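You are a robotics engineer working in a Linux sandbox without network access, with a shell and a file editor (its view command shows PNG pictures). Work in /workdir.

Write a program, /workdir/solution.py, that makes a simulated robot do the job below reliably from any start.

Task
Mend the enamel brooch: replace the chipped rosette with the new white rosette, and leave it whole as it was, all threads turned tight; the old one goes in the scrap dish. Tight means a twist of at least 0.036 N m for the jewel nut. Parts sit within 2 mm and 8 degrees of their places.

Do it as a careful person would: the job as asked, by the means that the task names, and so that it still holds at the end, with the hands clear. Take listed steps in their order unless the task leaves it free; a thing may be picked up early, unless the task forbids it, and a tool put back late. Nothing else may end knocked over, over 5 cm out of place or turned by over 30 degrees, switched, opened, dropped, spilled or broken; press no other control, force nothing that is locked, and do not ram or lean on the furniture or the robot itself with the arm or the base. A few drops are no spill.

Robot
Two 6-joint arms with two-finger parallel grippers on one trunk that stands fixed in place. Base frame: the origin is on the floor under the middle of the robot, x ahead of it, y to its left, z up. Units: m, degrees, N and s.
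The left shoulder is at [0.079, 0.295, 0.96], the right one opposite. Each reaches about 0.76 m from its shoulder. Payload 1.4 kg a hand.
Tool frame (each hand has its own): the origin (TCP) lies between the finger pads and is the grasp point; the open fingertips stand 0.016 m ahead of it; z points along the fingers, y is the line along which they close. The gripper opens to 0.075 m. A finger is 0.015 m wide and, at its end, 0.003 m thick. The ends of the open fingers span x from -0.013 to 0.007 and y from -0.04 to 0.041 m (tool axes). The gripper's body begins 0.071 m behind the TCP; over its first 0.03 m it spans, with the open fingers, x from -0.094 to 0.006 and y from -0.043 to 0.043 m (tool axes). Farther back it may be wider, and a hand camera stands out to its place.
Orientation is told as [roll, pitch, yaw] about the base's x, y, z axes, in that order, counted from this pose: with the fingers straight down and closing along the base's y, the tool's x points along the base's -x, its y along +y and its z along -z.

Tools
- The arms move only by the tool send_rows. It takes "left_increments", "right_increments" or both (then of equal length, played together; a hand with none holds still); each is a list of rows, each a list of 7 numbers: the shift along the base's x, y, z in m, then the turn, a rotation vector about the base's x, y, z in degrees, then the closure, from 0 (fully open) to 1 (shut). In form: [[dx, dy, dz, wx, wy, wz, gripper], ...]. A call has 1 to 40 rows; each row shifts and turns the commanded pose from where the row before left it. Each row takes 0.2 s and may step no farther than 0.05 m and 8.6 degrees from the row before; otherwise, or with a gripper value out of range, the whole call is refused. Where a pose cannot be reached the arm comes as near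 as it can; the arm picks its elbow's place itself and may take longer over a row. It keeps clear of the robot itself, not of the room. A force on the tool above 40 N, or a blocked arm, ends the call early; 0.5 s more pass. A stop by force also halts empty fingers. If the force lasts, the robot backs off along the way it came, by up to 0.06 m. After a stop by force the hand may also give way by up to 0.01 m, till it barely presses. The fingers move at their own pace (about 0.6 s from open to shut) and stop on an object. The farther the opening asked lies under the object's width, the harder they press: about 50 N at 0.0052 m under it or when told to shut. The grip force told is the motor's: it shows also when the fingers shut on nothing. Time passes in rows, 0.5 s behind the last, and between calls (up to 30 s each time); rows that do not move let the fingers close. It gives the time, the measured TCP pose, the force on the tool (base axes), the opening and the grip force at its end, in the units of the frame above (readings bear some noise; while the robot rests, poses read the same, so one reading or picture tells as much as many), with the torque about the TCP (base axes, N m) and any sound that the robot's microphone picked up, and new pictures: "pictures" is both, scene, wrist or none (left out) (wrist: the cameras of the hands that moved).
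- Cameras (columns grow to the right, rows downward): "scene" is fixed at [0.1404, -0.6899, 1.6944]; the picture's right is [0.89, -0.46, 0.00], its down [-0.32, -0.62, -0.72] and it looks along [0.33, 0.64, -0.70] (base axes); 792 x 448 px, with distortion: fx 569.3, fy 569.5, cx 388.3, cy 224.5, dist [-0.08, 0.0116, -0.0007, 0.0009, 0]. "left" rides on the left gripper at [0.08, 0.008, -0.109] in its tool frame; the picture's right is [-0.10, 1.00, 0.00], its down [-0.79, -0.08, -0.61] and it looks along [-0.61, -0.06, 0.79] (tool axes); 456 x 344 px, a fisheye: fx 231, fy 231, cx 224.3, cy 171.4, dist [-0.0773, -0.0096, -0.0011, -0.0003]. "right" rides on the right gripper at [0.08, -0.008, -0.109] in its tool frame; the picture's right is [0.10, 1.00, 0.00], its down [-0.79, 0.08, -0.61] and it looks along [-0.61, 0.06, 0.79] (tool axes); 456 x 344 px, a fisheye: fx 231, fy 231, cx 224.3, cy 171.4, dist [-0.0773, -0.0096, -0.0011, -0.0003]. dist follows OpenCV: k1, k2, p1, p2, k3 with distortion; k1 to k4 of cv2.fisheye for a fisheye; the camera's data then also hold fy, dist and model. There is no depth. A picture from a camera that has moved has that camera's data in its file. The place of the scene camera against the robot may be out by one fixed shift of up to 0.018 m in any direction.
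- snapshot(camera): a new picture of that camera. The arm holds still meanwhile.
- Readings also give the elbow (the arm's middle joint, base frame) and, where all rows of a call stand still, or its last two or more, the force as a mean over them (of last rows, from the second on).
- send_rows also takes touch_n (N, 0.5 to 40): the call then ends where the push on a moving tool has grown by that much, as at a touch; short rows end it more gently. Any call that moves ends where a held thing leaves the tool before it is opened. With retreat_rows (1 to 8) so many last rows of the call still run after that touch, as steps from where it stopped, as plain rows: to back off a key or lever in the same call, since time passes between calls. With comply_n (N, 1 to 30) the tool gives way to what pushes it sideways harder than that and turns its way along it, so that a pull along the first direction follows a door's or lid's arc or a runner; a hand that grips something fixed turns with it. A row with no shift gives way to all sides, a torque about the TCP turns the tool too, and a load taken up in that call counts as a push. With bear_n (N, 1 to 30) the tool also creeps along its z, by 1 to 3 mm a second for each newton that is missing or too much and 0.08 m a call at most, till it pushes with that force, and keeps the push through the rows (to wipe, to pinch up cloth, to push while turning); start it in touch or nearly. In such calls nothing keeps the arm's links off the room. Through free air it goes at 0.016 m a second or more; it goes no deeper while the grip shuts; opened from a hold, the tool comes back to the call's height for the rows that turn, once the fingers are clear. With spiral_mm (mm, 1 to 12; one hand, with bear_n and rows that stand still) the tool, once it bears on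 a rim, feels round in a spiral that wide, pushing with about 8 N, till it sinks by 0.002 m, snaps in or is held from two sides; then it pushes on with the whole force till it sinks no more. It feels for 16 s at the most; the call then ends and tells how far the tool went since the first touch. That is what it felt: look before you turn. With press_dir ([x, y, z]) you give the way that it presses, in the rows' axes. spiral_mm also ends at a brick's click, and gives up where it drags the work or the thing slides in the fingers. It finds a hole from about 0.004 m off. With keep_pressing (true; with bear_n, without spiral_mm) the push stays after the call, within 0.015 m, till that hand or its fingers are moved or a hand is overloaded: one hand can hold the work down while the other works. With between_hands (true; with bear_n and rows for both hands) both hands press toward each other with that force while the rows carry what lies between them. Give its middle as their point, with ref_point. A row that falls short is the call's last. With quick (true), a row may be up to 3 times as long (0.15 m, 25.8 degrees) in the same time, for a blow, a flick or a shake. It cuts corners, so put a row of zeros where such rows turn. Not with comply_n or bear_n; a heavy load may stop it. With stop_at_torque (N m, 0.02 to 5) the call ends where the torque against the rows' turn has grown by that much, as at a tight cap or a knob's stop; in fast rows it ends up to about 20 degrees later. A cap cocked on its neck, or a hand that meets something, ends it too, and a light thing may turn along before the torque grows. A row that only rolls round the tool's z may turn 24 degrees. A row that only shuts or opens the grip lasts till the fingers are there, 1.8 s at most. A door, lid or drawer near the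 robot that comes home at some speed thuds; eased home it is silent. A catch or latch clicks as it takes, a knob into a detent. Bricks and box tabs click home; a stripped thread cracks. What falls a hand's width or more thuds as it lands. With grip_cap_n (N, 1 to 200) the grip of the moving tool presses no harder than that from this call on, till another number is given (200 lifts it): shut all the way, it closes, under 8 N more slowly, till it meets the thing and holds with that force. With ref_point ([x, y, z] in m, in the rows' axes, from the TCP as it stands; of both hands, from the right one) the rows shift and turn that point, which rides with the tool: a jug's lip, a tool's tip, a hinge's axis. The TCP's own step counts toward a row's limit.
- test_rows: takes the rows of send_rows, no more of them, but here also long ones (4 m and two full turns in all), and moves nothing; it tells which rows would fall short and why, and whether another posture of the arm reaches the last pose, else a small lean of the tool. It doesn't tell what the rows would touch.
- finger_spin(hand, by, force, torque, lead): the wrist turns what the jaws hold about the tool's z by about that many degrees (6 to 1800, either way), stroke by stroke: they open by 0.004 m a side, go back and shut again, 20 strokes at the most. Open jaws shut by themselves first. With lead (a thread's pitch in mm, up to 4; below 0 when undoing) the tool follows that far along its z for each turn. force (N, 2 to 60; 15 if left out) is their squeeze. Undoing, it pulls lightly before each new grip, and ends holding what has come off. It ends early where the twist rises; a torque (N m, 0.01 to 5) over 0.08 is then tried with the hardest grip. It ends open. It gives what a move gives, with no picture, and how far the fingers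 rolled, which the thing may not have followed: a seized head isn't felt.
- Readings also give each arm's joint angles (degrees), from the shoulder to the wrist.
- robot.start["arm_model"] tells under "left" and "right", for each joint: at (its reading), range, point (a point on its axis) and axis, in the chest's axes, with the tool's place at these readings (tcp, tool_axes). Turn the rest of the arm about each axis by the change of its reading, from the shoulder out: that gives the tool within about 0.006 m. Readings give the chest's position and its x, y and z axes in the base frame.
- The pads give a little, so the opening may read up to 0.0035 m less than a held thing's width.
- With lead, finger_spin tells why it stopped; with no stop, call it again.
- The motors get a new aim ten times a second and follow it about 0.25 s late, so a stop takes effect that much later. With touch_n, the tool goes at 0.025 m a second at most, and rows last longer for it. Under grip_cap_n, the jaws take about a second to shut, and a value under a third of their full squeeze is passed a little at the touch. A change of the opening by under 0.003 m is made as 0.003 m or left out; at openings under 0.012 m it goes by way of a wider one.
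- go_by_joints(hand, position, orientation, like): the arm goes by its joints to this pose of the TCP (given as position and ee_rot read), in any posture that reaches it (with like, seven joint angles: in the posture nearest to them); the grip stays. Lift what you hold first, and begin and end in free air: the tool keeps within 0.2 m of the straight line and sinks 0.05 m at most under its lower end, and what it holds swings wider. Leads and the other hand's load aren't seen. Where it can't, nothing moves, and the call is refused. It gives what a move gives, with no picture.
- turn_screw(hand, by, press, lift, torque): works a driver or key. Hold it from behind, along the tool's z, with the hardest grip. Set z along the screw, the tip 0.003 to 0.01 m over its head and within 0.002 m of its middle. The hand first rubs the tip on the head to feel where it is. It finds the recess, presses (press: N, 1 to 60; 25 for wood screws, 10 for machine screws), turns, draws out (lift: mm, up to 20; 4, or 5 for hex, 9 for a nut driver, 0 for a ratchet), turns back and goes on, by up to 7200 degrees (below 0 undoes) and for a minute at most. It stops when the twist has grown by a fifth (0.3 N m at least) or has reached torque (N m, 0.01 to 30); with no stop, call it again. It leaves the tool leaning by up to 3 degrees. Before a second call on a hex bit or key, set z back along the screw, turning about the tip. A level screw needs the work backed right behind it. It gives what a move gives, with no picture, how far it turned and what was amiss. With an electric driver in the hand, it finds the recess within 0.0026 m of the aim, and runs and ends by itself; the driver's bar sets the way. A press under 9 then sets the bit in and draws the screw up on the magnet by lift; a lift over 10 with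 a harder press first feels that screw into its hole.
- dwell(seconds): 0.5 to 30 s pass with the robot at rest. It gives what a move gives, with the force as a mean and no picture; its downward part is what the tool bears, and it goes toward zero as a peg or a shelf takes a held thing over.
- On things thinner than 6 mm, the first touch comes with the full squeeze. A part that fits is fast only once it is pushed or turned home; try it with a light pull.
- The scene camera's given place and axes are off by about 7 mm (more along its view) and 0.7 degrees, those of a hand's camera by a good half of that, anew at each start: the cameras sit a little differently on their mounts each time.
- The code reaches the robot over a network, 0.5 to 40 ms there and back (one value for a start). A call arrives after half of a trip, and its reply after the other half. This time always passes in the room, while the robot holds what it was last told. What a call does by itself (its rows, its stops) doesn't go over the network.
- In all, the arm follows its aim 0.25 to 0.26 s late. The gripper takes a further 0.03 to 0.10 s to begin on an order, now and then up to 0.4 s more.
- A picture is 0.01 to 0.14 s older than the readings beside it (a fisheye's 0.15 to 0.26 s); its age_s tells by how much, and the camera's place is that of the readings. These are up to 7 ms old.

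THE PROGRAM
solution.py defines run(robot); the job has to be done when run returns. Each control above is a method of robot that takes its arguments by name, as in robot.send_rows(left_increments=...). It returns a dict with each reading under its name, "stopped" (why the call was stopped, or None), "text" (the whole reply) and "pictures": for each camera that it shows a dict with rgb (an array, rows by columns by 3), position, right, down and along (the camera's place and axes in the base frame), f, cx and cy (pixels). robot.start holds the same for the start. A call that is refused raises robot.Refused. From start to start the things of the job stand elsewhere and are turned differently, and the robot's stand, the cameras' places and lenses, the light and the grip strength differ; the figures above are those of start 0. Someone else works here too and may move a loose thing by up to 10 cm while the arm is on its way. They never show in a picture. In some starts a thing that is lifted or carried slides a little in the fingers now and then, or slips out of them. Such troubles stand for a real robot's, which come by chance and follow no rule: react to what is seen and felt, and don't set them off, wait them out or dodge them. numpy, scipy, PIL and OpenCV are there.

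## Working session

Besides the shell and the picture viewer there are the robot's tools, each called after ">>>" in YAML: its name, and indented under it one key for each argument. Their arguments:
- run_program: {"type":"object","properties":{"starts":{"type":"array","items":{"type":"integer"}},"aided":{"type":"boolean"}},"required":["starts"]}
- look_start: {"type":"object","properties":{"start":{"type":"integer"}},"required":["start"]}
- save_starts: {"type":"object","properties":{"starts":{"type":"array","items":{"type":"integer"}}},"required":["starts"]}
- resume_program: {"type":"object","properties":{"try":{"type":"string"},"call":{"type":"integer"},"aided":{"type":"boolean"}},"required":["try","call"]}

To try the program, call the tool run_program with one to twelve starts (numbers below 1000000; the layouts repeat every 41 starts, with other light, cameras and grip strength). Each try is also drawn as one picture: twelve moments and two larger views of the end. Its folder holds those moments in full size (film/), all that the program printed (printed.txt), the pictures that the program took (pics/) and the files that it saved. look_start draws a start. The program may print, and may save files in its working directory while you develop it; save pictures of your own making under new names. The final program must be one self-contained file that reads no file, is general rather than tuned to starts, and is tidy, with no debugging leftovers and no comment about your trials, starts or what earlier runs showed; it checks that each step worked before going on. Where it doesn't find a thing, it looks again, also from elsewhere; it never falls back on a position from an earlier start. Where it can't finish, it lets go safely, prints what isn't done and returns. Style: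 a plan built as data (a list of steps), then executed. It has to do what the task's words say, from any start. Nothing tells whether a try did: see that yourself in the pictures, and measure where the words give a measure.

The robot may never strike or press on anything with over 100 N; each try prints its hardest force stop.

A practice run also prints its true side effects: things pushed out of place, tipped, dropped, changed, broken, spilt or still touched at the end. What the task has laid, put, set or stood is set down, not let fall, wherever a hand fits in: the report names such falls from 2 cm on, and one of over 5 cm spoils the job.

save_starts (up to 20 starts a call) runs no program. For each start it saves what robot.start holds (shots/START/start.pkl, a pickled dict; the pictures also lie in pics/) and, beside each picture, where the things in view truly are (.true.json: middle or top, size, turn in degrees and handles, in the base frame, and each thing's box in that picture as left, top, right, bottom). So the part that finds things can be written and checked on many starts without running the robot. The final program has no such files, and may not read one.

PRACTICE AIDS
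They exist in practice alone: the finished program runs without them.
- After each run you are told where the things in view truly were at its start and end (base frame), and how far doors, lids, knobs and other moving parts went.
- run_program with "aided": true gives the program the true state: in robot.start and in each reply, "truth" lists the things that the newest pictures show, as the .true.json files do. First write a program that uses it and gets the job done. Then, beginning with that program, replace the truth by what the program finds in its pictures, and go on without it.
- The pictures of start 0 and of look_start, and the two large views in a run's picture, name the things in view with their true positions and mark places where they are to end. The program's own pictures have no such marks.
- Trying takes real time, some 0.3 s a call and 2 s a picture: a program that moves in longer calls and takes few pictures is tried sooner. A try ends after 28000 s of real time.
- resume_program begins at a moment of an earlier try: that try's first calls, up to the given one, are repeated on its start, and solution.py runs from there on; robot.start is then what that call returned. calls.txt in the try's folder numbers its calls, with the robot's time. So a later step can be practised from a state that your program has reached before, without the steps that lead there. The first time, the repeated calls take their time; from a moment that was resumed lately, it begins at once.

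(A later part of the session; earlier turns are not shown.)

```bash
cd /workdir; cat src/a_base.py src/b_pic.py src/c_board.py
```

```text
"""Mend the enamel brooch: swap the chipped rosette for the new one and screw the jewel nut tight.

The arm's readings are too coarse for a 3 mm post, so all places are given in the frame of the
brooch board (origin on the mat under the post, x away from the robot, z up), and the hand camera
measures the hand against that board. Lengths are in metres, angles in degrees.
"""
from contextlib import suppress
from itertools import product

import cv2
import numpy as np
from scipy.spatial.transform import Rotation


class Trouble(Exception):
    """A step could not be done."""


class Setback(Trouble):
    """Something went wrong that a new attempt at the step may mend."""


class Stopped(Setback):
    """The robot ended a move early."""


# ---------------------------------------------------------------- rigid motions

UP = np.array([0., 0., 1.])
FINGERS_DOWN = np.diag([-1., 1., -1.])


def pose(R=np.eye(3), p=(0, 0, 0)):
    T = np.eye(4)
    T[:3, :3], T[:3, 3] = R, p
    return T


def inv(T):
    return pose(T[:3, :3].T, -T[:3, :3].T @ T[:3, 3])


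def apply(T, points):
    return np.asarray(points) @ T[:3, :3].T + T[:3, 3]


def shift(x=0., y=0., z=0.):
    return pose(p=(x, y, z))


def turn(axis, degrees):
    return pose(Rotation.from_euler(axis, degrees, degrees=True).as_matrix())


def rotvec(R):
    return Rotation.from_matrix(R[:3, :3]).as_rotvec()


def twist(d):
    """The small motion [shift, rotation vector in radians] as a pose."""
    return pose(Rotation.from_rotvec(d[3:]).as_matrix(), d[:3])


def untwist(T):
    return np.r_[T[:3, 3], rotvec(T)]


def wrap(angle, period=360.):
    return (angle + period / 2) % period - period / 2


def yaw_of(T):
    return np.degrees(np.arctan2(T[1, 0] - T[0, 1], T[0, 0] + T[1, 1]))


def tilt_of(T):
    return np.degrees(np.arccos(np.clip(T[2, 2], -1, 1)))


def unit(v):
    return v / (np.linalg.norm(v, axis=-1, keepdims=True) + 1e-12)


def ring(angles):
    """Level unit vectors at these angles (radians)."""
    angles = np.asarray(angles, float)
    return np.stack([np.cos(angles), np.sin(angles), 0 * angles], -1)


# ---------------------------------------------------------------- pictures

class Picture:
    """A picture of a fisheye hand camera. `camera` is its pose in the board's frame, once known."""

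    def __init__(self, data, opening):
        self.rgb = data["rgb"].astype(np.float32)
        self.focal = np.array([data["f"], data.get("fy", data["f"])])
        self.middle = np.array([data["cx"], data["cy"]])
        self.dist = np.asarray(data["dist"], float)
        self.opening = opening
        self.camera = None
        self.hidden = np.zeros(self.rgb.shape[:2], bool)      # by the hand
        self.covered = self.hidden                            # the board, by the things on it

    def _bend(self, t):
        k, t2 = self.dist, t * t
        return 1 + t2 * (k[0] + t2 * (k[1] + t2 * (k[2] + t2 * k[3])))

    def project(self, camera, points):
        c = apply(inv(camera), points)
        r = np.hypot(c[..., 0], c[..., 1]) + 1e-12
        t = np.arctan2(r, c[..., 2])
        bent = np.where(t < 1.5, t * self._bend(t), 9.)
        return c[..., :2] * (bent / r)[..., None] * self.focal + self.middle

    def rays(self, pixels):
        m = (np.asarray(pixels, float) - self.middle) / self.focal
        d = np.hypot(m[..., 0], m[..., 1]) + 1e-12
        t = d
        for _ in range(12):
            t = np.minimum(d / self._bend(t), 1.5)
        return np.concatenate([m * (np.sin(t) / d)[..., None], np.cos(t)[..., None]], -1)

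    def on_plane(self, camera, rays, z=0.):
        d = rays @ camera[:3, :3].T
        return camera[:2, 3] + d[..., :2] * ((camera[2, 3] - z) / np.maximum(-d[..., 2], 1e-3))[..., None]

    def sample(self, image, pixels, how=cv2.INTER_CUBIC):
        pixels = np.asarray(pixels, np.float32)
        return cv2.remap(image, pixels[..., 0], pixels[..., 1], how)

    def shows(self, pixels, covered=False):
        size = np.array(self.hidden.shape[::-1])
        ij = np.clip(np.round(pixels).astype(int), 0, size - 1)
        return ~(self.hidden | covered)[ij[..., 1], ij[..., 0]]

    def outline(self, camera, points):
        """Mask of the pixels that the convex body with these corners covers."""
        t = np.linspace(0, 1, 4)[:, None, None, None]
        points = (points[None, :, None] * t + points[None, None, :] * (1 - t)).reshape(-1, 3)
        mask = np.zeros(self.hidden.shape, np.uint8)
        hull = cv2.convexHull(np.round(self.project(camera, points)).astype(np.int32))
        return cv2.fillConvexPoly(mask, hull, 1) > 0

    def hide_hand(self, mount, margin):
        """Marks the gripper and the dark rim of the lens as showing nothing of the scene."""
        v, u = np.indices(self.hidden.shape)
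        mask = np.hypot(u - self.middle[0], v - self.middle[1]) > .98 * self.focal[0]
        mask |= v > self.project(mount, np.array([.008, 0, -.062]))[1]
        for side in (1, -1):
            for body in FINGER_BODIES:
                mask |= self.outline(mount, (body + [0, self.opening / 2, 0]) * [1, side, 1])
        self.hidden = grow(mask, margin)
        self.hidden[:4] = self.hidden[-4:] = self.hidden[:, :4] = self.hidden[:, -4:] = True

    def edge_normals(self, camera, points, outward, along):
        """Where these edge points lie in the picture, and the picture's direction across each edge."""
        uv = self.project(camera, points)
        n = unit((self.project(camera, points + 1e-4 * along) - uv)[:, ::-1] * [1, -1])
        side = ((self.project(camera, points + 1e-4 * outward) - uv) * n).sum(1)
        return uv, n * np.where(side < 0, -1, 1)[:, None]

    def slopes(self, image, uv, n, reach):
        """The image's rise across each edge, at half-pixel steps up to `reach` pixels to either side."""
        s = np.arange(-reach - 1.5, reach + 1.51, .5)
        across, along = n[:, None] * s[None, :, None], n[:, ::-1] * [1, -1]
        profile = sum(self.sample(image, (uv + k * along)[:, None] + across) for k in (-.8, 0, .8)) / 3
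        return s[2:-2], profile[:, 4:] - profile[:, :-4]

    def jacobian(self, camera, points, n):
        """How far the points move along n (pixels) when the camera is moved by a small twist."""
        uv = self.project(camera, points)
        g = np.stack([((self.project(camera, points + 1e-6 * e) - uv) * n).sum(1) for e in np.eye(3)], 1) / 1e-6
        return -np.hstack([g, np.cross(points, g)])

    def balance(self, grey_points):
        """Takes out the colour cast and evens the brightness, by points that are known to be grey."""
        pixels = self.project(self.camera, grey_points)
        pixels = pixels[self.shows(pixels, self.covered)]
        if len(pixels) > 10:
            grey = np.median(self.sample(self.rgb, pixels[None])[0], 0)
            self.rgb = self.rgb * (np.sqrt(100 * grey.mean()) / grey).astype(np.float32)

    def warmth(self):
        """Near 0 for what is grey or white, over 0.2 for wood and gold."""
        soft = cv2.GaussianBlur(self.rgb, (0, 0), .8)
        return (soft[..., 0] - soft[..., 2]) / (soft[..., 0] + soft[..., 2] + 10)


def grow(mask, pixels):
    kernel = cv2.getStructuringElement(cv2.MORPH_ELLIPSE, (2 * pixels + 1,) * 2)
    return cv2.dilate(mask.astype(np.uint8), kernel) > 0


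def peaks(steps, slopes):
    """Place and height of the steepest rise in each row; the height is 0 where there is no peak."""
    rows, k = np.arange(len(slopes)), np.argmax(slopes[:, 1:-1], 1) + 1
    a, b, c = slopes[rows, k - 1], slopes[rows, k], slopes[rows, k + 1]
    place = steps[k] + .25 * np.clip((a - c) / np.minimum(a - 2 * b + c, -1e-6), -2, 2)
    return place, np.where((b >= a) & (b >= c), b, 0)


def robust_step(A, r, weights, scale, prior, pull):
    """Solves A x = r without heeding outliers, against the prior (x + pull)' prior (x + pull)."""
    x = np.zeros(A.shape[1])
    for _ in range(6):
        w = weights / (1 + ((r - A @ x) / scale) ** 2)
        H = A.T @ (A * w[:, None])
        x = np.linalg.solve(H + prior, A.T @ (w * r) - prior @ pull)
    return x, H


# ---------------------------------------------------------------- the camera's place on the hand

# One finger in the tool's frame, with y counted from its gripping face.
FINGER_BODIES = [
    np.array([[.0065, 0, .0154], [.0065, .003, .0154], [-.006, 0, .0154], [.0055, .0078, -.010],
              [.0055, 0, -.010], [-.027, 0, -.010]]),
    np.array([[.0055, .0078, -.010], [.0055, 0, -.010], [-.027, 0, -.010], [.0055, .034, -.072],
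              [.0055, 0, -.072], [-.09, 0, -.072]])]


def finger_edges(opening):
    """Points on the outline of both fingers, with the outward and the lengthwise direction."""
    z, t = np.linspace(.0124, -.0306, 22), np.linspace(0, 1, 16)
    back = np.c_[0 * z + .0055, np.interp(z, [-.0306, -.0102, .0124], [.01607, .0076, .00358]), z]
    face = np.c_[-.0065 - .03 * t, np.interp(t, [0, .35, 1], [-.0002, -.0003, .0008]), .0139 - .036 * t]
    points = np.vstack([back, face, [.0064, .0013, .0154]]) + [0, opening / 2, 0]
    outward = np.repeat([[0, 1., 0], [0, -1, 0], [1, 0, 0]], [22, 16, 1], 0)
    along = np.repeat([[0, .3, -1], [-.6, 0, -.72], [0, 1, 0]], [22, 16, 1], 0)
    return [np.vstack([a, a * [1, -1, 1]]) for a in (points, outward, along)]


def calibrate_mount(pictures, nominal):
    """The camera's pose in the tool's frame, from the outline of the fingers, and its uncertainty."""
    def contrast(picture, mount, reach):
        points, outward, along = finger_edges(picture.opening)
        uv, n = picture.edge_normals(mount, points, outward, along)
        steps, slopes = picture.slopes(picture.rgb, uv, n, reach)
        return picture.jacobian(mount, points, n), steps, np.linalg.norm(slopes, axis=2)

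    line = np.arange(-.013, .0131, .001)
    shifts = np.stack(np.meshgrid(line, line, line), -1).reshape(-1, 3)
    score = -.5 * (shifts ** 2).sum(1) / .0035 ** 2
    for picture in pictures:
        A, steps, slopes = contrast(picture, nominal, 22)
        edge = np.tanh(slopes / 25) - np.tanh(np.roll(slopes, 6, 1) / 25)
        k = np.clip(np.round((shifts @ A[:, :3].T - steps[0]) * 2).astype(int), 0, len(steps) - 1)
        score += edge[np.arange(len(A)), k].sum(1)
    mount = shift(*shifts[np.argmax(score)]) @ nominal
    prior = np.diag([1 / .0035 ** 2] * 3 + [1 / .005 ** 2] * 3) * .5 ** 2
    for reach, scale in ((4, 1.5), (3, .8), (2, .5), (2, .3), (2, .3)):
        found = [contrast(picture, mount, reach) for picture in pictures]
        r, height = np.hstack([peaks(steps, slopes) for _, steps, slopes in found])
        weights = (height > 9) * height ** 2 / (height ** 2 + 25 ** 2)
        x, H = robust_step(np.vstack([f[0] for f in found]), r, weights, scale, prior, untwist(mount @ inv(nominal)))
        mount = twist(x) @ mount
    return mount, .5 * np.sqrt(np.trace(np.linalg.inv(H + prior)[:3, :3]))


# ---------------------------------------------------------------- the board

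MAT = np.array([.104, .244])            # half sizes of the grey mat
BOARD = np.array([.1093, .2497])        # half sizes of the wooden board under it
MAT_THICKNESS = .0013
PEGS = np.array([[-.04, .17], [.05, .095], [.05, .17], [-.04, .095]])
PEG_RADIUS, PEG_HEIGHT = .012, .008
BLOCK, BLOCK_HEIGHT = .024, .024        # half size and height of the block that holds the brooch
BLOCK_CORNERS = np.array(list(product((-BLOCK, BLOCK), (-BLOCK, BLOCK), (0, BLOCK_HEIGHT))))
MAT_POINTS = np.array([[x, y, 0] for x in np.linspace(-.09, .09, 7) for y in np.linspace(-.22, .22, 15)])
BENCH_HEIGHTS = (.76, .72, .80, .68, .84)

# Colour mixes in which the edges of the mat, the board, a peg and the block are clean steps.
EDGE_MIXES = np.array([[1, 0, -.55], [0, -1, 0], [1, 0, -1], [1, 0, -1]], np.float32)
EDGE_WEIGHTS = np.array([1, 1, 2, 1.5])
EDGE_BLUR = np.array([-.45, .3, .2, .1])    # pixels by which blur shifts these edges


def board_edges(eye):
    """Points on the board's edges as seen from `eye`: place, rising side, direction and kind."""
    found = []

    def line(a, b, rising, kind, count):
        t = (np.arange(count)[:, None] + .5) / count
        a, b = np.array(a, float), np.array(b, float)
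        found.append((a + t * (b - a), np.tile(rising, (count, 1)), np.tile(unit(b - a), (count, 1)), [kind] * count))

    for s in (1, -1):
        for (x, y), kind in ((MAT, 0), (BOARD, 1)):
            for a, b, rising, count in (((s * x, -y), (s * x, y), (s, 0), 80), ((-x, s * y), (x, s * y), (0, s), 34)):
                beyond = np.dot(eye[:2] - a, rising) > 0
                if not (kind and beyond):
                    z = -MAT_THICKNESS * (kind or beyond)
                    line((*a, z), (*b, z), (*rising, 0), kind, count)
        if s * eye[0] > .06:
            line((s * BLOCK, -.022, 0), (s * BLOCK, .022, 0), (-s, 0, 0), 3, 20)
        if s * eye[1] > .06:
            line((-.022, s * BLOCK, 0), (.022, s * BLOCK, 0), (0, -s, 0), 3, 20)
    for peg in PEGS:
        away = np.arctan2(peg[1] - eye[1], peg[0] - eye[0])
        for angles, z in ((np.linspace(-1.4, 1.4, 16), PEG_HEIGHT), (np.pi + np.linspace(-1.3, 1.3, 6), 0)):
            u = ring(away + angles)
            found.append((np.r_[peg, z] + PEG_RADIUS * u, -u, np.cross(UP, u), [2] * len(u)))
    return [np.concatenate(column) for column in zip(*found)]


def track_board(picture, camera, guess, spread):
    """Refines the camera's pose on the board's edges, given a guess and its covariance.

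    Returns the pose, its information matrix and the share of the edge points that agree with it.
    """
    images = [picture.rgb @ mix for mix in EDGE_MIXES]
    noise = .6
    prior = np.linalg.inv(spread) * noise ** 2
    for reach, scale in ((7, 3), (5, 1.5), (3, 1), (2, .6), (2, .35), (1.5, .25)):
        points, rising, along, kind = board_edges(camera[:3, 3])
        uv, n = picture.edge_normals(camera, points, rising, along)
        seen = picture.shows(uv, picture.covered) & ((kind != 1) | (reach < 4))
        r, height = np.zeros((2, len(uv)))
        for k in np.unique(kind[seen]):
            these = seen & (kind == k)
            r[these], height[these] = peaks(*picture.slopes(images[k], uv[these], n[these], reach))
        r -= EDGE_BLUR[kind]
        good = height > np.where(kind == 3, 8, 12)
        if good.sum() < 25:
            return guess, np.zeros((6, 6)), 0.
        A = picture.jacobian(camera, points[good], n[good])
        x, H = robust_step(A, r[good], EDGE_WEIGHTS[kind[good]], scale, prior, untwist(camera @ inv(guess)))
        camera = twist(x) @ camera
    agree = np.zeros(len(uv), bool)
    agree[good] = np.abs(r[good] - A @ x) < .7
    on_pegs = agree[seen & (kind == 2)]
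    return camera, H / noise ** 2, min(agree[seen].mean(), on_pegs.mean() + .2 if len(on_pegs) > 15 else 1)


def pull_to_mat(picture, guess, start):
    """Draws a rough camera pose (`start` metres off) onto the mat's border and the pegs."""
    warmth = cv2.GaussianBlur(np.clip(picture.warmth(), 0, .28), (0, 0), .7)
    border = (warmth < .14) & grow(warmth >= .14, 1) & ~picture.hidden
    uv = np.argwhere(border)[:, ::-1].astype(float)
    n = unit(np.stack([cv2.Sobel(warmth, cv2.CV_32F, *d)[border] for d in ((1, 0), (0, 1))], 1))
    rays, beside = picture.rays(uv), picture.rays(uv + n)
    sides, half = np.array([[-1., 0], [1, 0], [0, -1], [0, 1]]), np.repeat(MAT, 2)
    at_eye = np.eye(6)
    at_eye[:3, 3:] = -np.cross(np.eye(3), guess[:3, 3]).T
    prior = at_eye.T @ np.diag([1 / .02 ** 2] * 3 + [1 / .08 ** 2] * 3) @ at_eye
    camera = guess
    for tolerance in np.geomspace(start, .002, 10):
        at = picture.on_plane(camera, rays)
        step = picture.on_plane(camera, beside) - at
        facing, k = unit(step), np.argmax(step @ sides.T, 1)
        rising = sides[k]
        off = (at * rising).sum(1) - half[k]
        good = ((facing * rising).sum(1) > .9) & (np.abs(off) < 2 * tolerance)
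        good &= (np.abs(at) < MAT + 2 * tolerance).all(1) & (np.linalg.norm(step, axis=1) < .008)
        points = np.c_[at - off[:, None] * rising, 0 * off]
        radial = picture.on_plane(camera, rays, PEG_HEIGHT / 2)[:, None] - PEGS[:3]
        miss = np.linalg.norm(radial + unit(facing)[:, None] * PEG_RADIUS, axis=2)
        j = np.argmin(miss, 1)
        on_peg = (miss.min(1) < 2 * tolerance + .003) & ~good
        points[on_peg] = np.c_[PEGS[j] - facing * PEG_RADIUS, 0 * off + PEG_HEIGHT / 2][on_peg]
        rising = np.where(on_peg[:, None], facing, rising)
        off = np.where(on_peg, np.maximum(miss.min(1) - .002, 0), off)
        good |= on_peg
        if good.sum() < 30:
            break
        rising = np.c_[rising, 0 * off][good]
        q, across = picture.edge_normals(camera, points[good], rising, np.cross(UP, rising))
        A, w = picture.jacobian(camera, points[good], across), 1 / (1 + (off[good] / tolerance) ** 2) ** 2
        r = ((uv[good] - q) * across).sum(1)
        x, _ = robust_step(A, r, w, 1e3, prior * (tolerance / .001) ** 2, untwist(camera @ inv(guess)))
        camera = twist(x) @ camera
    return camera


def board_guesses(picture, camera):
    """Likely poses of the board in the frame in which the camera's pose is given, the best first."""
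    cell, band = .006, .024
    grey = np.where(picture.warmth() < .14, 1., -1.).astype(np.float32) * ~picture.hidden
    x, y = np.meshgrid(np.arange(-.1, 1.1, cell), np.arange(-.8, .8, cell), indexing="ij")
    u = np.stack(np.meshgrid(*[np.arange(-50, 51) * cell] * 2, indexing="ij"), -1)
    found = []
    for height in BENCH_HEIGHTS:
        top = picture.sample(grey, picture.project(camera, np.stack([x, y, 0 * x + height], -1)), cv2.INTER_LINEAR)
        for yaw in range(-90, 90, 5):
            outside = (np.abs(u @ turn("z", yaw)[:2, :2]) - MAT).max(-1)
            template = np.select([outside < -band, outside < 0, outside < band], [.3, 1, -1.3], 0).astype(np.float32)
            score = cv2.filter2D(top, -1, template, borderType=cv2.BORDER_CONSTANT)
            best = np.unravel_index(np.argmax(score), score.shape)
            found.append((score[best] * (1 - abs(height - BENCH_HEIGHTS[0])), x[best], y[best], height, yaw))
    found.sort(reverse=True)
    return [shift(*f[1:4]) @ turn("z", f[4] + flip) for f in found[:6] for flip in (0, 180)]
```

```bash
cd /workdir; cat src/d_arm.py
```

```text
# ---------------------------------------------------------------- one arm

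JOINTS = [0, 1, 3, 4, 5, 6]                             # the third of the seven readings is no joint
FRICTION = np.array([.47, 1.6, .95, .85, .85, .85])     # how far a joint trails its command
PULSE = np.array([.78, 2.6, 1.3, 1.35, 1.35, 1.2])      # the short push that just moves a joint
SCATTER = np.array([.07, .16, .25, .14, .06, .07])      # how far such a push may miss
BACKLASH = np.array([.15, .06, .06, .06, .08, .06])     # play between a motor and its link
STRAIGHT_ELBOW = 13.7                                   # the elbow's reading when the arm is stretched out
EASY = 45.                                              # the ease from which the arm keeps steady
TIP = np.array([0., 0., .016])                          # between the fingertips, in the tool's frame
OPENING = .075


def grip_pose(point, yaw, lean=0.):
    """The tool's pose with its fingertips about `point`, leaning toward the camera's side."""
    return shift(*point) @ turn("z", yaw) @ turn("y", -lean) @ pose(FINGERS_DOWN) @ shift(*-TIP)


def hand_yaw(tool):
    return yaw_of(tool @ pose(FINGERS_DOWN))


class Arm:
    """Moves one arm by its joints against their friction, and tracks where it truly is on the board."""

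    def __init__(self, robot, side):
        self.robot, self.side = robot, side
        start, model = robot.start, robot.start["arm_model"][side]
        chest = pose(np.array(start["chest axes"]).T, start["chest position"])
        self.zero, self.limits = np.array(model["at"])[JOINTS], np.array(model["range"], float)[JOINTS]
        self.limits += np.array([[5, -5], [5, -5], [16, -5], [3, -3], [4, -4], [4, -4]])
        self.pivots = apply(chest, np.array(model["point"])[JOINTS])
        self.axes = unit(np.array(model["axis"])[JOINTS] @ chest[:3, :3].T)
        self.home = chest @ pose(Rotation.from_matrix(np.array(model["tool_axes"]).T).as_matrix(), model["tcp"])
        self.q = self.read_joints(start)
        self.reading, self.command, self.closure = start, self.q.copy(), 0.
        self.unsent = np.zeros(6)                       # what is left over, as rows count in four decimals
        self.pulse, self.friction = PULSE, FRICTION     # both are learnt as the arm moves
        self.bias = np.zeros(6)                         # command less angle at which a joint is at rest
        self.base = np.eye(4)                           # the robot's base in the board's frame
        self.offset, self.play = np.zeros((2, 6))       # true joint angle less its reading
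        self.doubt = None                               # covariance of base, offset and play
        data = start["pictures"][side]
        axes = Rotation.from_matrix(np.array([data["right"], data["down"], data["along"]]).T)
        self.nominal_mount = inv(self.forward(self.q)) @ pose(axes.as_matrix(), data["position"])
        self.mount = self.nominal_mount
        self.finger_pictures = [Picture(data, self.opening)]

    # -- kinematics

    def chain(self, q):
        """The tool's pose at these joint angles, and each joint's twist."""
        T, twists = np.eye(4), []
        for axis, pivot, angle in zip(self.axes, self.pivots, np.radians(q - self.zero)):
            a, p = T[:3, :3] @ axis, apply(T, pivot)
            twists.append([p[1] * a[2] - p[2] * a[1], p[2] * a[0] - p[0] * a[2], p[0] * a[1] - p[1] * a[0], *a])
            R = cv2.Rodrigues(axis * angle)[0]
            T = T @ pose(R, pivot - R @ pivot)
        return T @ self.home, np.array(twists).T

    def forward(self, q):
        return self.chain(q)[0]

    def rates(self, q, point):
        """Motion of a point of the tool (metres) and the tool's turn (radians), per degree of each joint."""
        T, twists = self.chain(q)
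        linear = twists[:3] + np.cross(twists[3:].T, apply(T, point)).T
        return T, np.radians(np.vstack([linear, twists[3:]]))

    def read_joints(self, reading):
        """The joint angles, made finer with the help of the tool's pose."""
        q = np.array(reading[self.side + "_joint angles"])[JOINTS]
        T, J = self.rates(q, np.zeros(3))
        R = Rotation.from_euler("xyz", reading[self.side + "_ee_rot"], degrees=True).as_matrix() @ FINGERS_DOWN
        miss = np.r_[reading[self.side + "_position"] - T[:3, 3], rotvec(R @ T[:3, :3].T)]
        w = np.repeat([1e4, 1e3], 3)
        A = np.vstack([J * w[:, None], np.eye(6) / .06])
        return q + np.linalg.lstsq(A, np.r_[miss * w, np.zeros(6)], rcond=None)[0]

    def solve(self, target, near=None):
        """Joint readings at which the tool truly has this pose on the board, or None."""
        target = inv(self.base) @ target
        q = (self.q if near is None else near) + self.offset
        q[2] = max(q[2], STRAIGHT_ELBOW + 15)
        for _ in range(25):
            T, J = self.rates(q, np.zeros(3))
            miss = np.r_[target[:3, 3] - T[:3, 3], rotvec(target @ inv(T))]
            if np.abs(miss).max() < 1e-5:
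                q = q - self.offset
                q[5] = wrap(q[5])
                return q if self.margin(q) >= 0 else None
            step = np.linalg.solve(J.T @ J + 1e-10 * np.eye(6), J.T @ miss)
            step *= min(1, 30 / np.abs(step).max())
            q = q + step * min(1, .6 * (q[2] - STRAIGHT_ELBOW) / max(-step[2], 1e-6))
        return None

    def heading(self, point):
        """The direction in which the arm stretches out to a point of the board."""
        x, y, _ = point - apply(self.base, self.pivots[0])
        return np.degrees(np.arctan2(y, x))

    def ease(self, targets):
        """How many degrees the joints keep from their limits at these poses; negative if one is out of reach."""
        q, least = self.q, np.inf
        for target in targets:
            q = self.solve(target, q)
            if q is None:
                return -1.
            least = min(least, q[2] - self.limits[2, 0], 5 * self.margin(q))
        return least

    def margin(self, q):
        return min((q - self.limits[:, 0]).min(), (self.limits[:, 1] - q).min())

    @property
    def tool(self):
        """The tool's true pose on the board."""
        return self.base @ self.forward(self.q + self.offset + self.play)

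    @property
    def tip(self):
        return apply(self.tool, TIP)

    @property
    def opening(self):
        return self.reading[self.side + "_gripper_width"]

    # -- readings and pictures

    def note(self, reading):
        """Takes in a reply of the robot: the play follows the motors, and doubt grows with the way gone."""
        q = self.read_joints(reading)
        moved, self.q, self.reading = q - self.q, q, reading
        moved = moved * (np.abs(moved) > .05)
        self.play = np.clip(self.play - moved, np.minimum(self.play, -BACKLASH), np.maximum(self.play, BACKLASH))
        if self.doubt is not None:
            kept = np.exp(-np.abs(moved) / .5)
            self.play = np.where(kept < .3, np.clip(self.play, -BACKLASH, BACKLASH), self.play)
            keep = np.r_[np.ones(12), kept]
            growth = np.r_[np.zeros(6), .002 * np.abs(moved), .15 ** 2 * (1 - kept ** 2) + .02 ** 2]
            self.doubt = self.doubt * np.outer(keep, keep) + np.diag(growth)

    def jostled(self):
        """Allows for the loose board having been shifted by the hand."""
        self.doubt = self.doubt + np.diag(np.r_[.001, .001, 0, 0, 0, .008, np.zeros(12)] ** 2)

    def snapshot(self):
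        picture = Picture(self.robot.snapshot(camera=self.side)["pictures"][self.side], self.opening)
        picture.hide_hand(self.mount, 4)
        return picture

    def camera_rates(self):
        """The camera's twist on the board per unit of base, offset and play."""
        twists = self.chain(self.q + self.offset + self.play)[1]
        turns = self.base[:3, :3] @ twists[3:]
        joints = np.radians(np.vstack([self.base[:3, :3] @ twists[:3] + np.cross(self.base[:3, 3], turns.T).T, turns]))
        return np.hstack([np.eye(6), joints, joints])

    def register(self, picture):
        """Finds the board in a picture and corrects the arm's model by it. Tells whether that worked."""
        guess, J = self.tool @ self.mount, self.camera_rates()
        spread = J @ self.doubt @ J.T + np.diag([1e-4 ** 2] * 3 + [5e-4 ** 2] * 3)
        sure = np.sqrt(np.trace(spread[3:, 3:])) < .02
        best = None
        for start in (0, .012, .03) if sure else (.03, .012):
            camera = pull_to_mat(picture, guess, start) if start else guess
            result = track_board(picture, camera, guess, spread * (4 if start else 1))
            best = result if best is None or result[2] > best[2] else best
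            if best[2] > .72:
                break
        camera, information, picture.share = best
        picture.camera = guess
        if picture.share < .55:
            return False
        prior = np.linalg.inv(self.doubt)
        gain = self.doubt @ J.T @ np.linalg.inv(spread)
        picture.jump = untwist(inv(guess @ inv(self.mount)) @ camera @ inv(self.mount))
        for _ in range(3):
            x = gain @ untwist(camera @ inv(self.tool @ self.mount))
            self.base = twist(x[:6]) @ self.base
            self.offset, self.play = self.offset + x[6:12], self.play + x[12:]
        self.doubt = np.linalg.inv(prior + J.T @ information @ J)
        picture.camera = self.tool @ self.mount
        picture.doubt = J @ self.doubt @ J.T
        return True

    def find_board(self, picture):
        """Looks for the board anywhere in the picture."""
        best = (0, None)
        for board in board_guesses(picture, self.forward(self.q) @ self.mount):
            self.start_tracking(inv(board))
            self.register(picture)
            best = max(best, (picture.share, board), key=lambda b: b[0])
            if picture.share > .8:
                return True
        self.start_tracking(inv(best[1]))
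        return self.register(picture) and picture.share > .65

    def relocate(self, picture):
        """Finds the board near where it was or, failing that, anywhere; the arm's own errors stay known."""
        known = self.base, self.offset, self.play, self.doubt
        self.doubt = self.doubt + np.diag(np.r_[.02, .02, 0, 0, 0, .1, np.zeros(12)] ** 2)
        if self.register(picture) and picture.share > .65 or self.find_board(picture):
            return True
        self.base, self.offset, self.play, self.doubt = known
        return False

    def calibrate(self):
        """Measures the camera's place on the hand again, with one more picture of the fingers."""
        self.finger_pictures.append(self.snapshot())
        self.mount, u = calibrate_mount(self.finger_pictures, self.nominal_mount)
        self.doubt = self.doubt + np.diag(np.r_[np.zeros(6), [.3] * 6, np.zeros(6)] ** 2)
        log("mount", (self.mount - self.nominal_mount)[:3, 3] * 1e3, u * 1e3)

    def start_tracking(self, base):
        self.base, self.offset, self.play = base, np.zeros(6), np.zeros(6)
        self.doubt = np.diag(np.r_[.03, .03, .03, .006, .006, .1, [2.] * 6, [.15] * 6] ** 2)

    # -- moving

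    def send(self, commands, **options):
        """Runs through these joint commands, one row each (more where a row would be too long)."""
        rows, last = [], self.forward(self.command)
        for q in commands:
            T = self.forward(q)
            step = np.r_[T[:3, 3] - last[:3, 3], np.degrees(rotvec(T @ inv(last)))]
            parts = int(max(np.linalg.norm(step[:3]) / .048, np.linalg.norm(step[3:]) / 8.4)) + 1
            for _ in range(parts):
                row = np.round(step / parts + self.unsent, 4)
                self.unsent = self.unsent + step / parts - row
                rows.append([*map(float, row), self.closure])
            last = T
        for i in range(0, len(rows), 40):
            reply = self.robot.send_rows(**{self.side + "_increments": rows[i:i + 40]}, **options)
            self.note(reply)
            if reply["stopped"] or "out of reach" in reply["text"]:
                self.rest()
                raise Stopped(reply["stopped"] or "a move fell short")
        self.command = np.array(commands[-1], float)

    def rest(self):
        """Makes the present pose the commanded one, which is not known exactly after a stop."""
        self.command, self.unsent = self.q.copy(), np.zeros(6)
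        now = [list(self.reading[f"{self.side}_{name}"]) for name in ("position", "ee_rot", "joint angles")]
        with suppress(self.robot.Refused):
            self.note(self.robot.go_by_joints(hand=self.side, position=now[0], orientation=now[1], like=now[2]))

    def follow(self, path, free=True, **options):
        """Moves through these joint angles, a row each, leading every joint by its friction."""
        path, start = np.array(path), self.q
        steps = np.diff(np.vstack([start, path]), axis=0)
        commands = list(path + self.bias + np.clip(steps / .08, -1, 1) * self.friction)
        self.send(commands + [commands[-1], path[-1] + self.bias], **options)
        if free:
            lag = path[-1] - self.q
            way = np.sign(steps[-1]) * (np.abs(steps[-2:]).min(0) > .08) * (np.abs(path[-1] - start) > 1.5)
            short = .15 * np.clip(lag * way, -1, 1)
            self.friction = np.clip(self.friction + short, .6 * FRICTION, 1.5 * FRICTION)
            self.bias = np.clip(self.bias + .4 * short * way, -.4, .4)

    def line(self, target, speed=.02, point=TIP):
        """Joint angles that take a point of the tool straight to where the target pose has it, or None."""
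        start = self.base @ self.forward(self.q + self.offset)
        a, b = apply(start, point), apply(target, point)
        ahead = self.heading((a + b) / 2)
        spin = wrap(hand_yaw(target) - ahead) - wrap(hand_yaw(start) - ahead)
        rest = rotvec(inv(turn("z", spin) @ start) @ target)
        count = int(1.25 * max(np.linalg.norm(b - a) / speed, (abs(spin) + np.degrees(np.linalg.norm(rest))) / 6.5)) + 2
        path, q = [], self.q
        for t in np.arange(1, count + 1) / count:
            t -= .1 * np.sin(2 * np.pi * t)
            R = (turn("z", t * spin) @ start @ twist(np.r_[0, 0, 0, t * rest]))[:3, :3]
            q = self.solve(pose(R, a + t * (b - a) - R @ point), q)
            if q is None:
                return None
            path.append(q)
        return path

    def go(self, target, speed=.02, free=True, point=TIP, **options):
        path = self.line(target, speed, point)
        if path is None:
            end = self.solve(target)
            if end is None:
                raise Setback("the place is out of the arm's reach")
            path = np.linspace(self.q, end, int(np.abs(end - self.q).max() / 5) + 4)[1:]
        self.follow(path, free, **options)

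    def nudge(self, change, free=True, harder=0.):
        """Turns joints by small angles with one short push each. Tells which of them stuck."""
        way, start = np.sign(change), self.q
        self.send([start + self.bias + way * (self.pulse + harder) + 1.25 * change, start + self.bias + change])
        moved = self.q - start
        stuck = (way != 0) & (np.abs(moved) < np.maximum(.04, .25 * np.abs(change)))
        if free:
            short = .25 * np.clip((change - moved) * way, -.5, .35) + .03 * stuck
            self.pulse = np.clip(self.pulse + short, .6 * PULSE, 1.7 * PULSE)
            self.bias = np.clip(self.bias + .4 * short * way, -.4, .4)
        return stuck

    def miss(self, target, point=TIP):
        """Shift of a point of the tool, and turn of the tool, that are still needed."""
        tool = self.tool
        return np.r_[apply(target, point) - apply(tool, point), np.degrees(rotvec(target @ inv(tool)))]

    def is_near(self, target, across, height, angle=1.5, point=TIP):
        miss = np.abs(self.miss(target, point))
        return np.hypot(*miss[:2]) < across and miss[2] < height and miss[3:].max() < angle

    def creep(self, target, across, height, angle=1., point=TIP, free=True, stride=.004, tries=6):
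        """Nudges the tool to the target, a short stride up or down at a time. Gives up where it is blocked."""
        tolerance = np.array([across, across, height, angle, angle, angle])
        harder, stalls = np.zeros(6), 0
        for _ in range(tries + int(abs(self.miss(target, point)[2]) / stride * 1.5)):
            if self.is_near(target, across, height, angle, point):
                return True
            miss = self.miss(target, point)
            miss[2] = np.clip(miss[2], -stride * (np.hypot(*miss[:2]) < across + .0015), stride)
            J = self.rates(self.q + self.offset, point)[1]
            J = np.vstack([self.base[:3, :3] @ J[:3], np.degrees(self.base[:3, :3] @ J[3:])])
            change = fewest_joints(J / tolerance[:, None], miss / tolerance)
            change *= np.abs(change) > .02
            if not change.any():
                break
            change *= min(1, 2 / np.abs(change).max())
            slack = np.clip(self.play + np.sign(change) * BACKLASH, -2 * BACKLASH, 2 * BACKLASH)
            before = self.tip[2]
            stuck = self.nudge(change + slack * (slack * change > 0), free, harder)
            if not free:
                harder = np.minimum((harder + .15 * PULSE) * stuck, .4 * PULSE)
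                stalls = (stalls + 1) * (miss[2] < -height and self.tip[2] - before > .3 * miss[2])
                if stalls == 3:
                    break
        return False

    def set_opening(self, width):
        self.closure = float(np.clip(1 - width / OPENING, 0, 1))
        if abs(width - self.opening) > .002:
            self.send([self.command] * 2)

    def shut(self, squeeze):
        self.closure = 1.
        self.send([self.command] * 4, grip_cap_n=squeeze)

    def hover(self, x, y):
        """Moves the hand at its present height to a place in the robot's own frame."""
        self.start_tracking(np.eye(4))
        self.go(grip_pose([x, y, self.tip[2]], 0, 12))

    def park(self):
        """Moves the hand out of the other arm's way."""
        self.hover(.27, 1.05 * self.pivots[0, 1])


def fewest_joints(J, miss):
    """Joint changes that cancel most of the miss; each joint used costs its own scatter."""
    best = (np.inf, None)
    for code in range(1, 64):
        used = (code >> np.arange(6)) & 1 > 0
        A = J[:, used]
        x = np.linalg.solve(A.T @ A + .3 * np.eye(A.shape[1]), A.T @ miss)
        left = np.abs(A @ x - miss)
        cost = (left ** 2 + 20 * np.maximum(left - .7, 0) ** 2).sum()
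        cost += (A ** 2).sum(0) @ (SCATTER[used] ** 2 + (.15 * x) ** 2)
        if cost < best[0]:
            change = np.zeros(6)
            change[used] = x
            best = (cost, change)
    return best[1]
```

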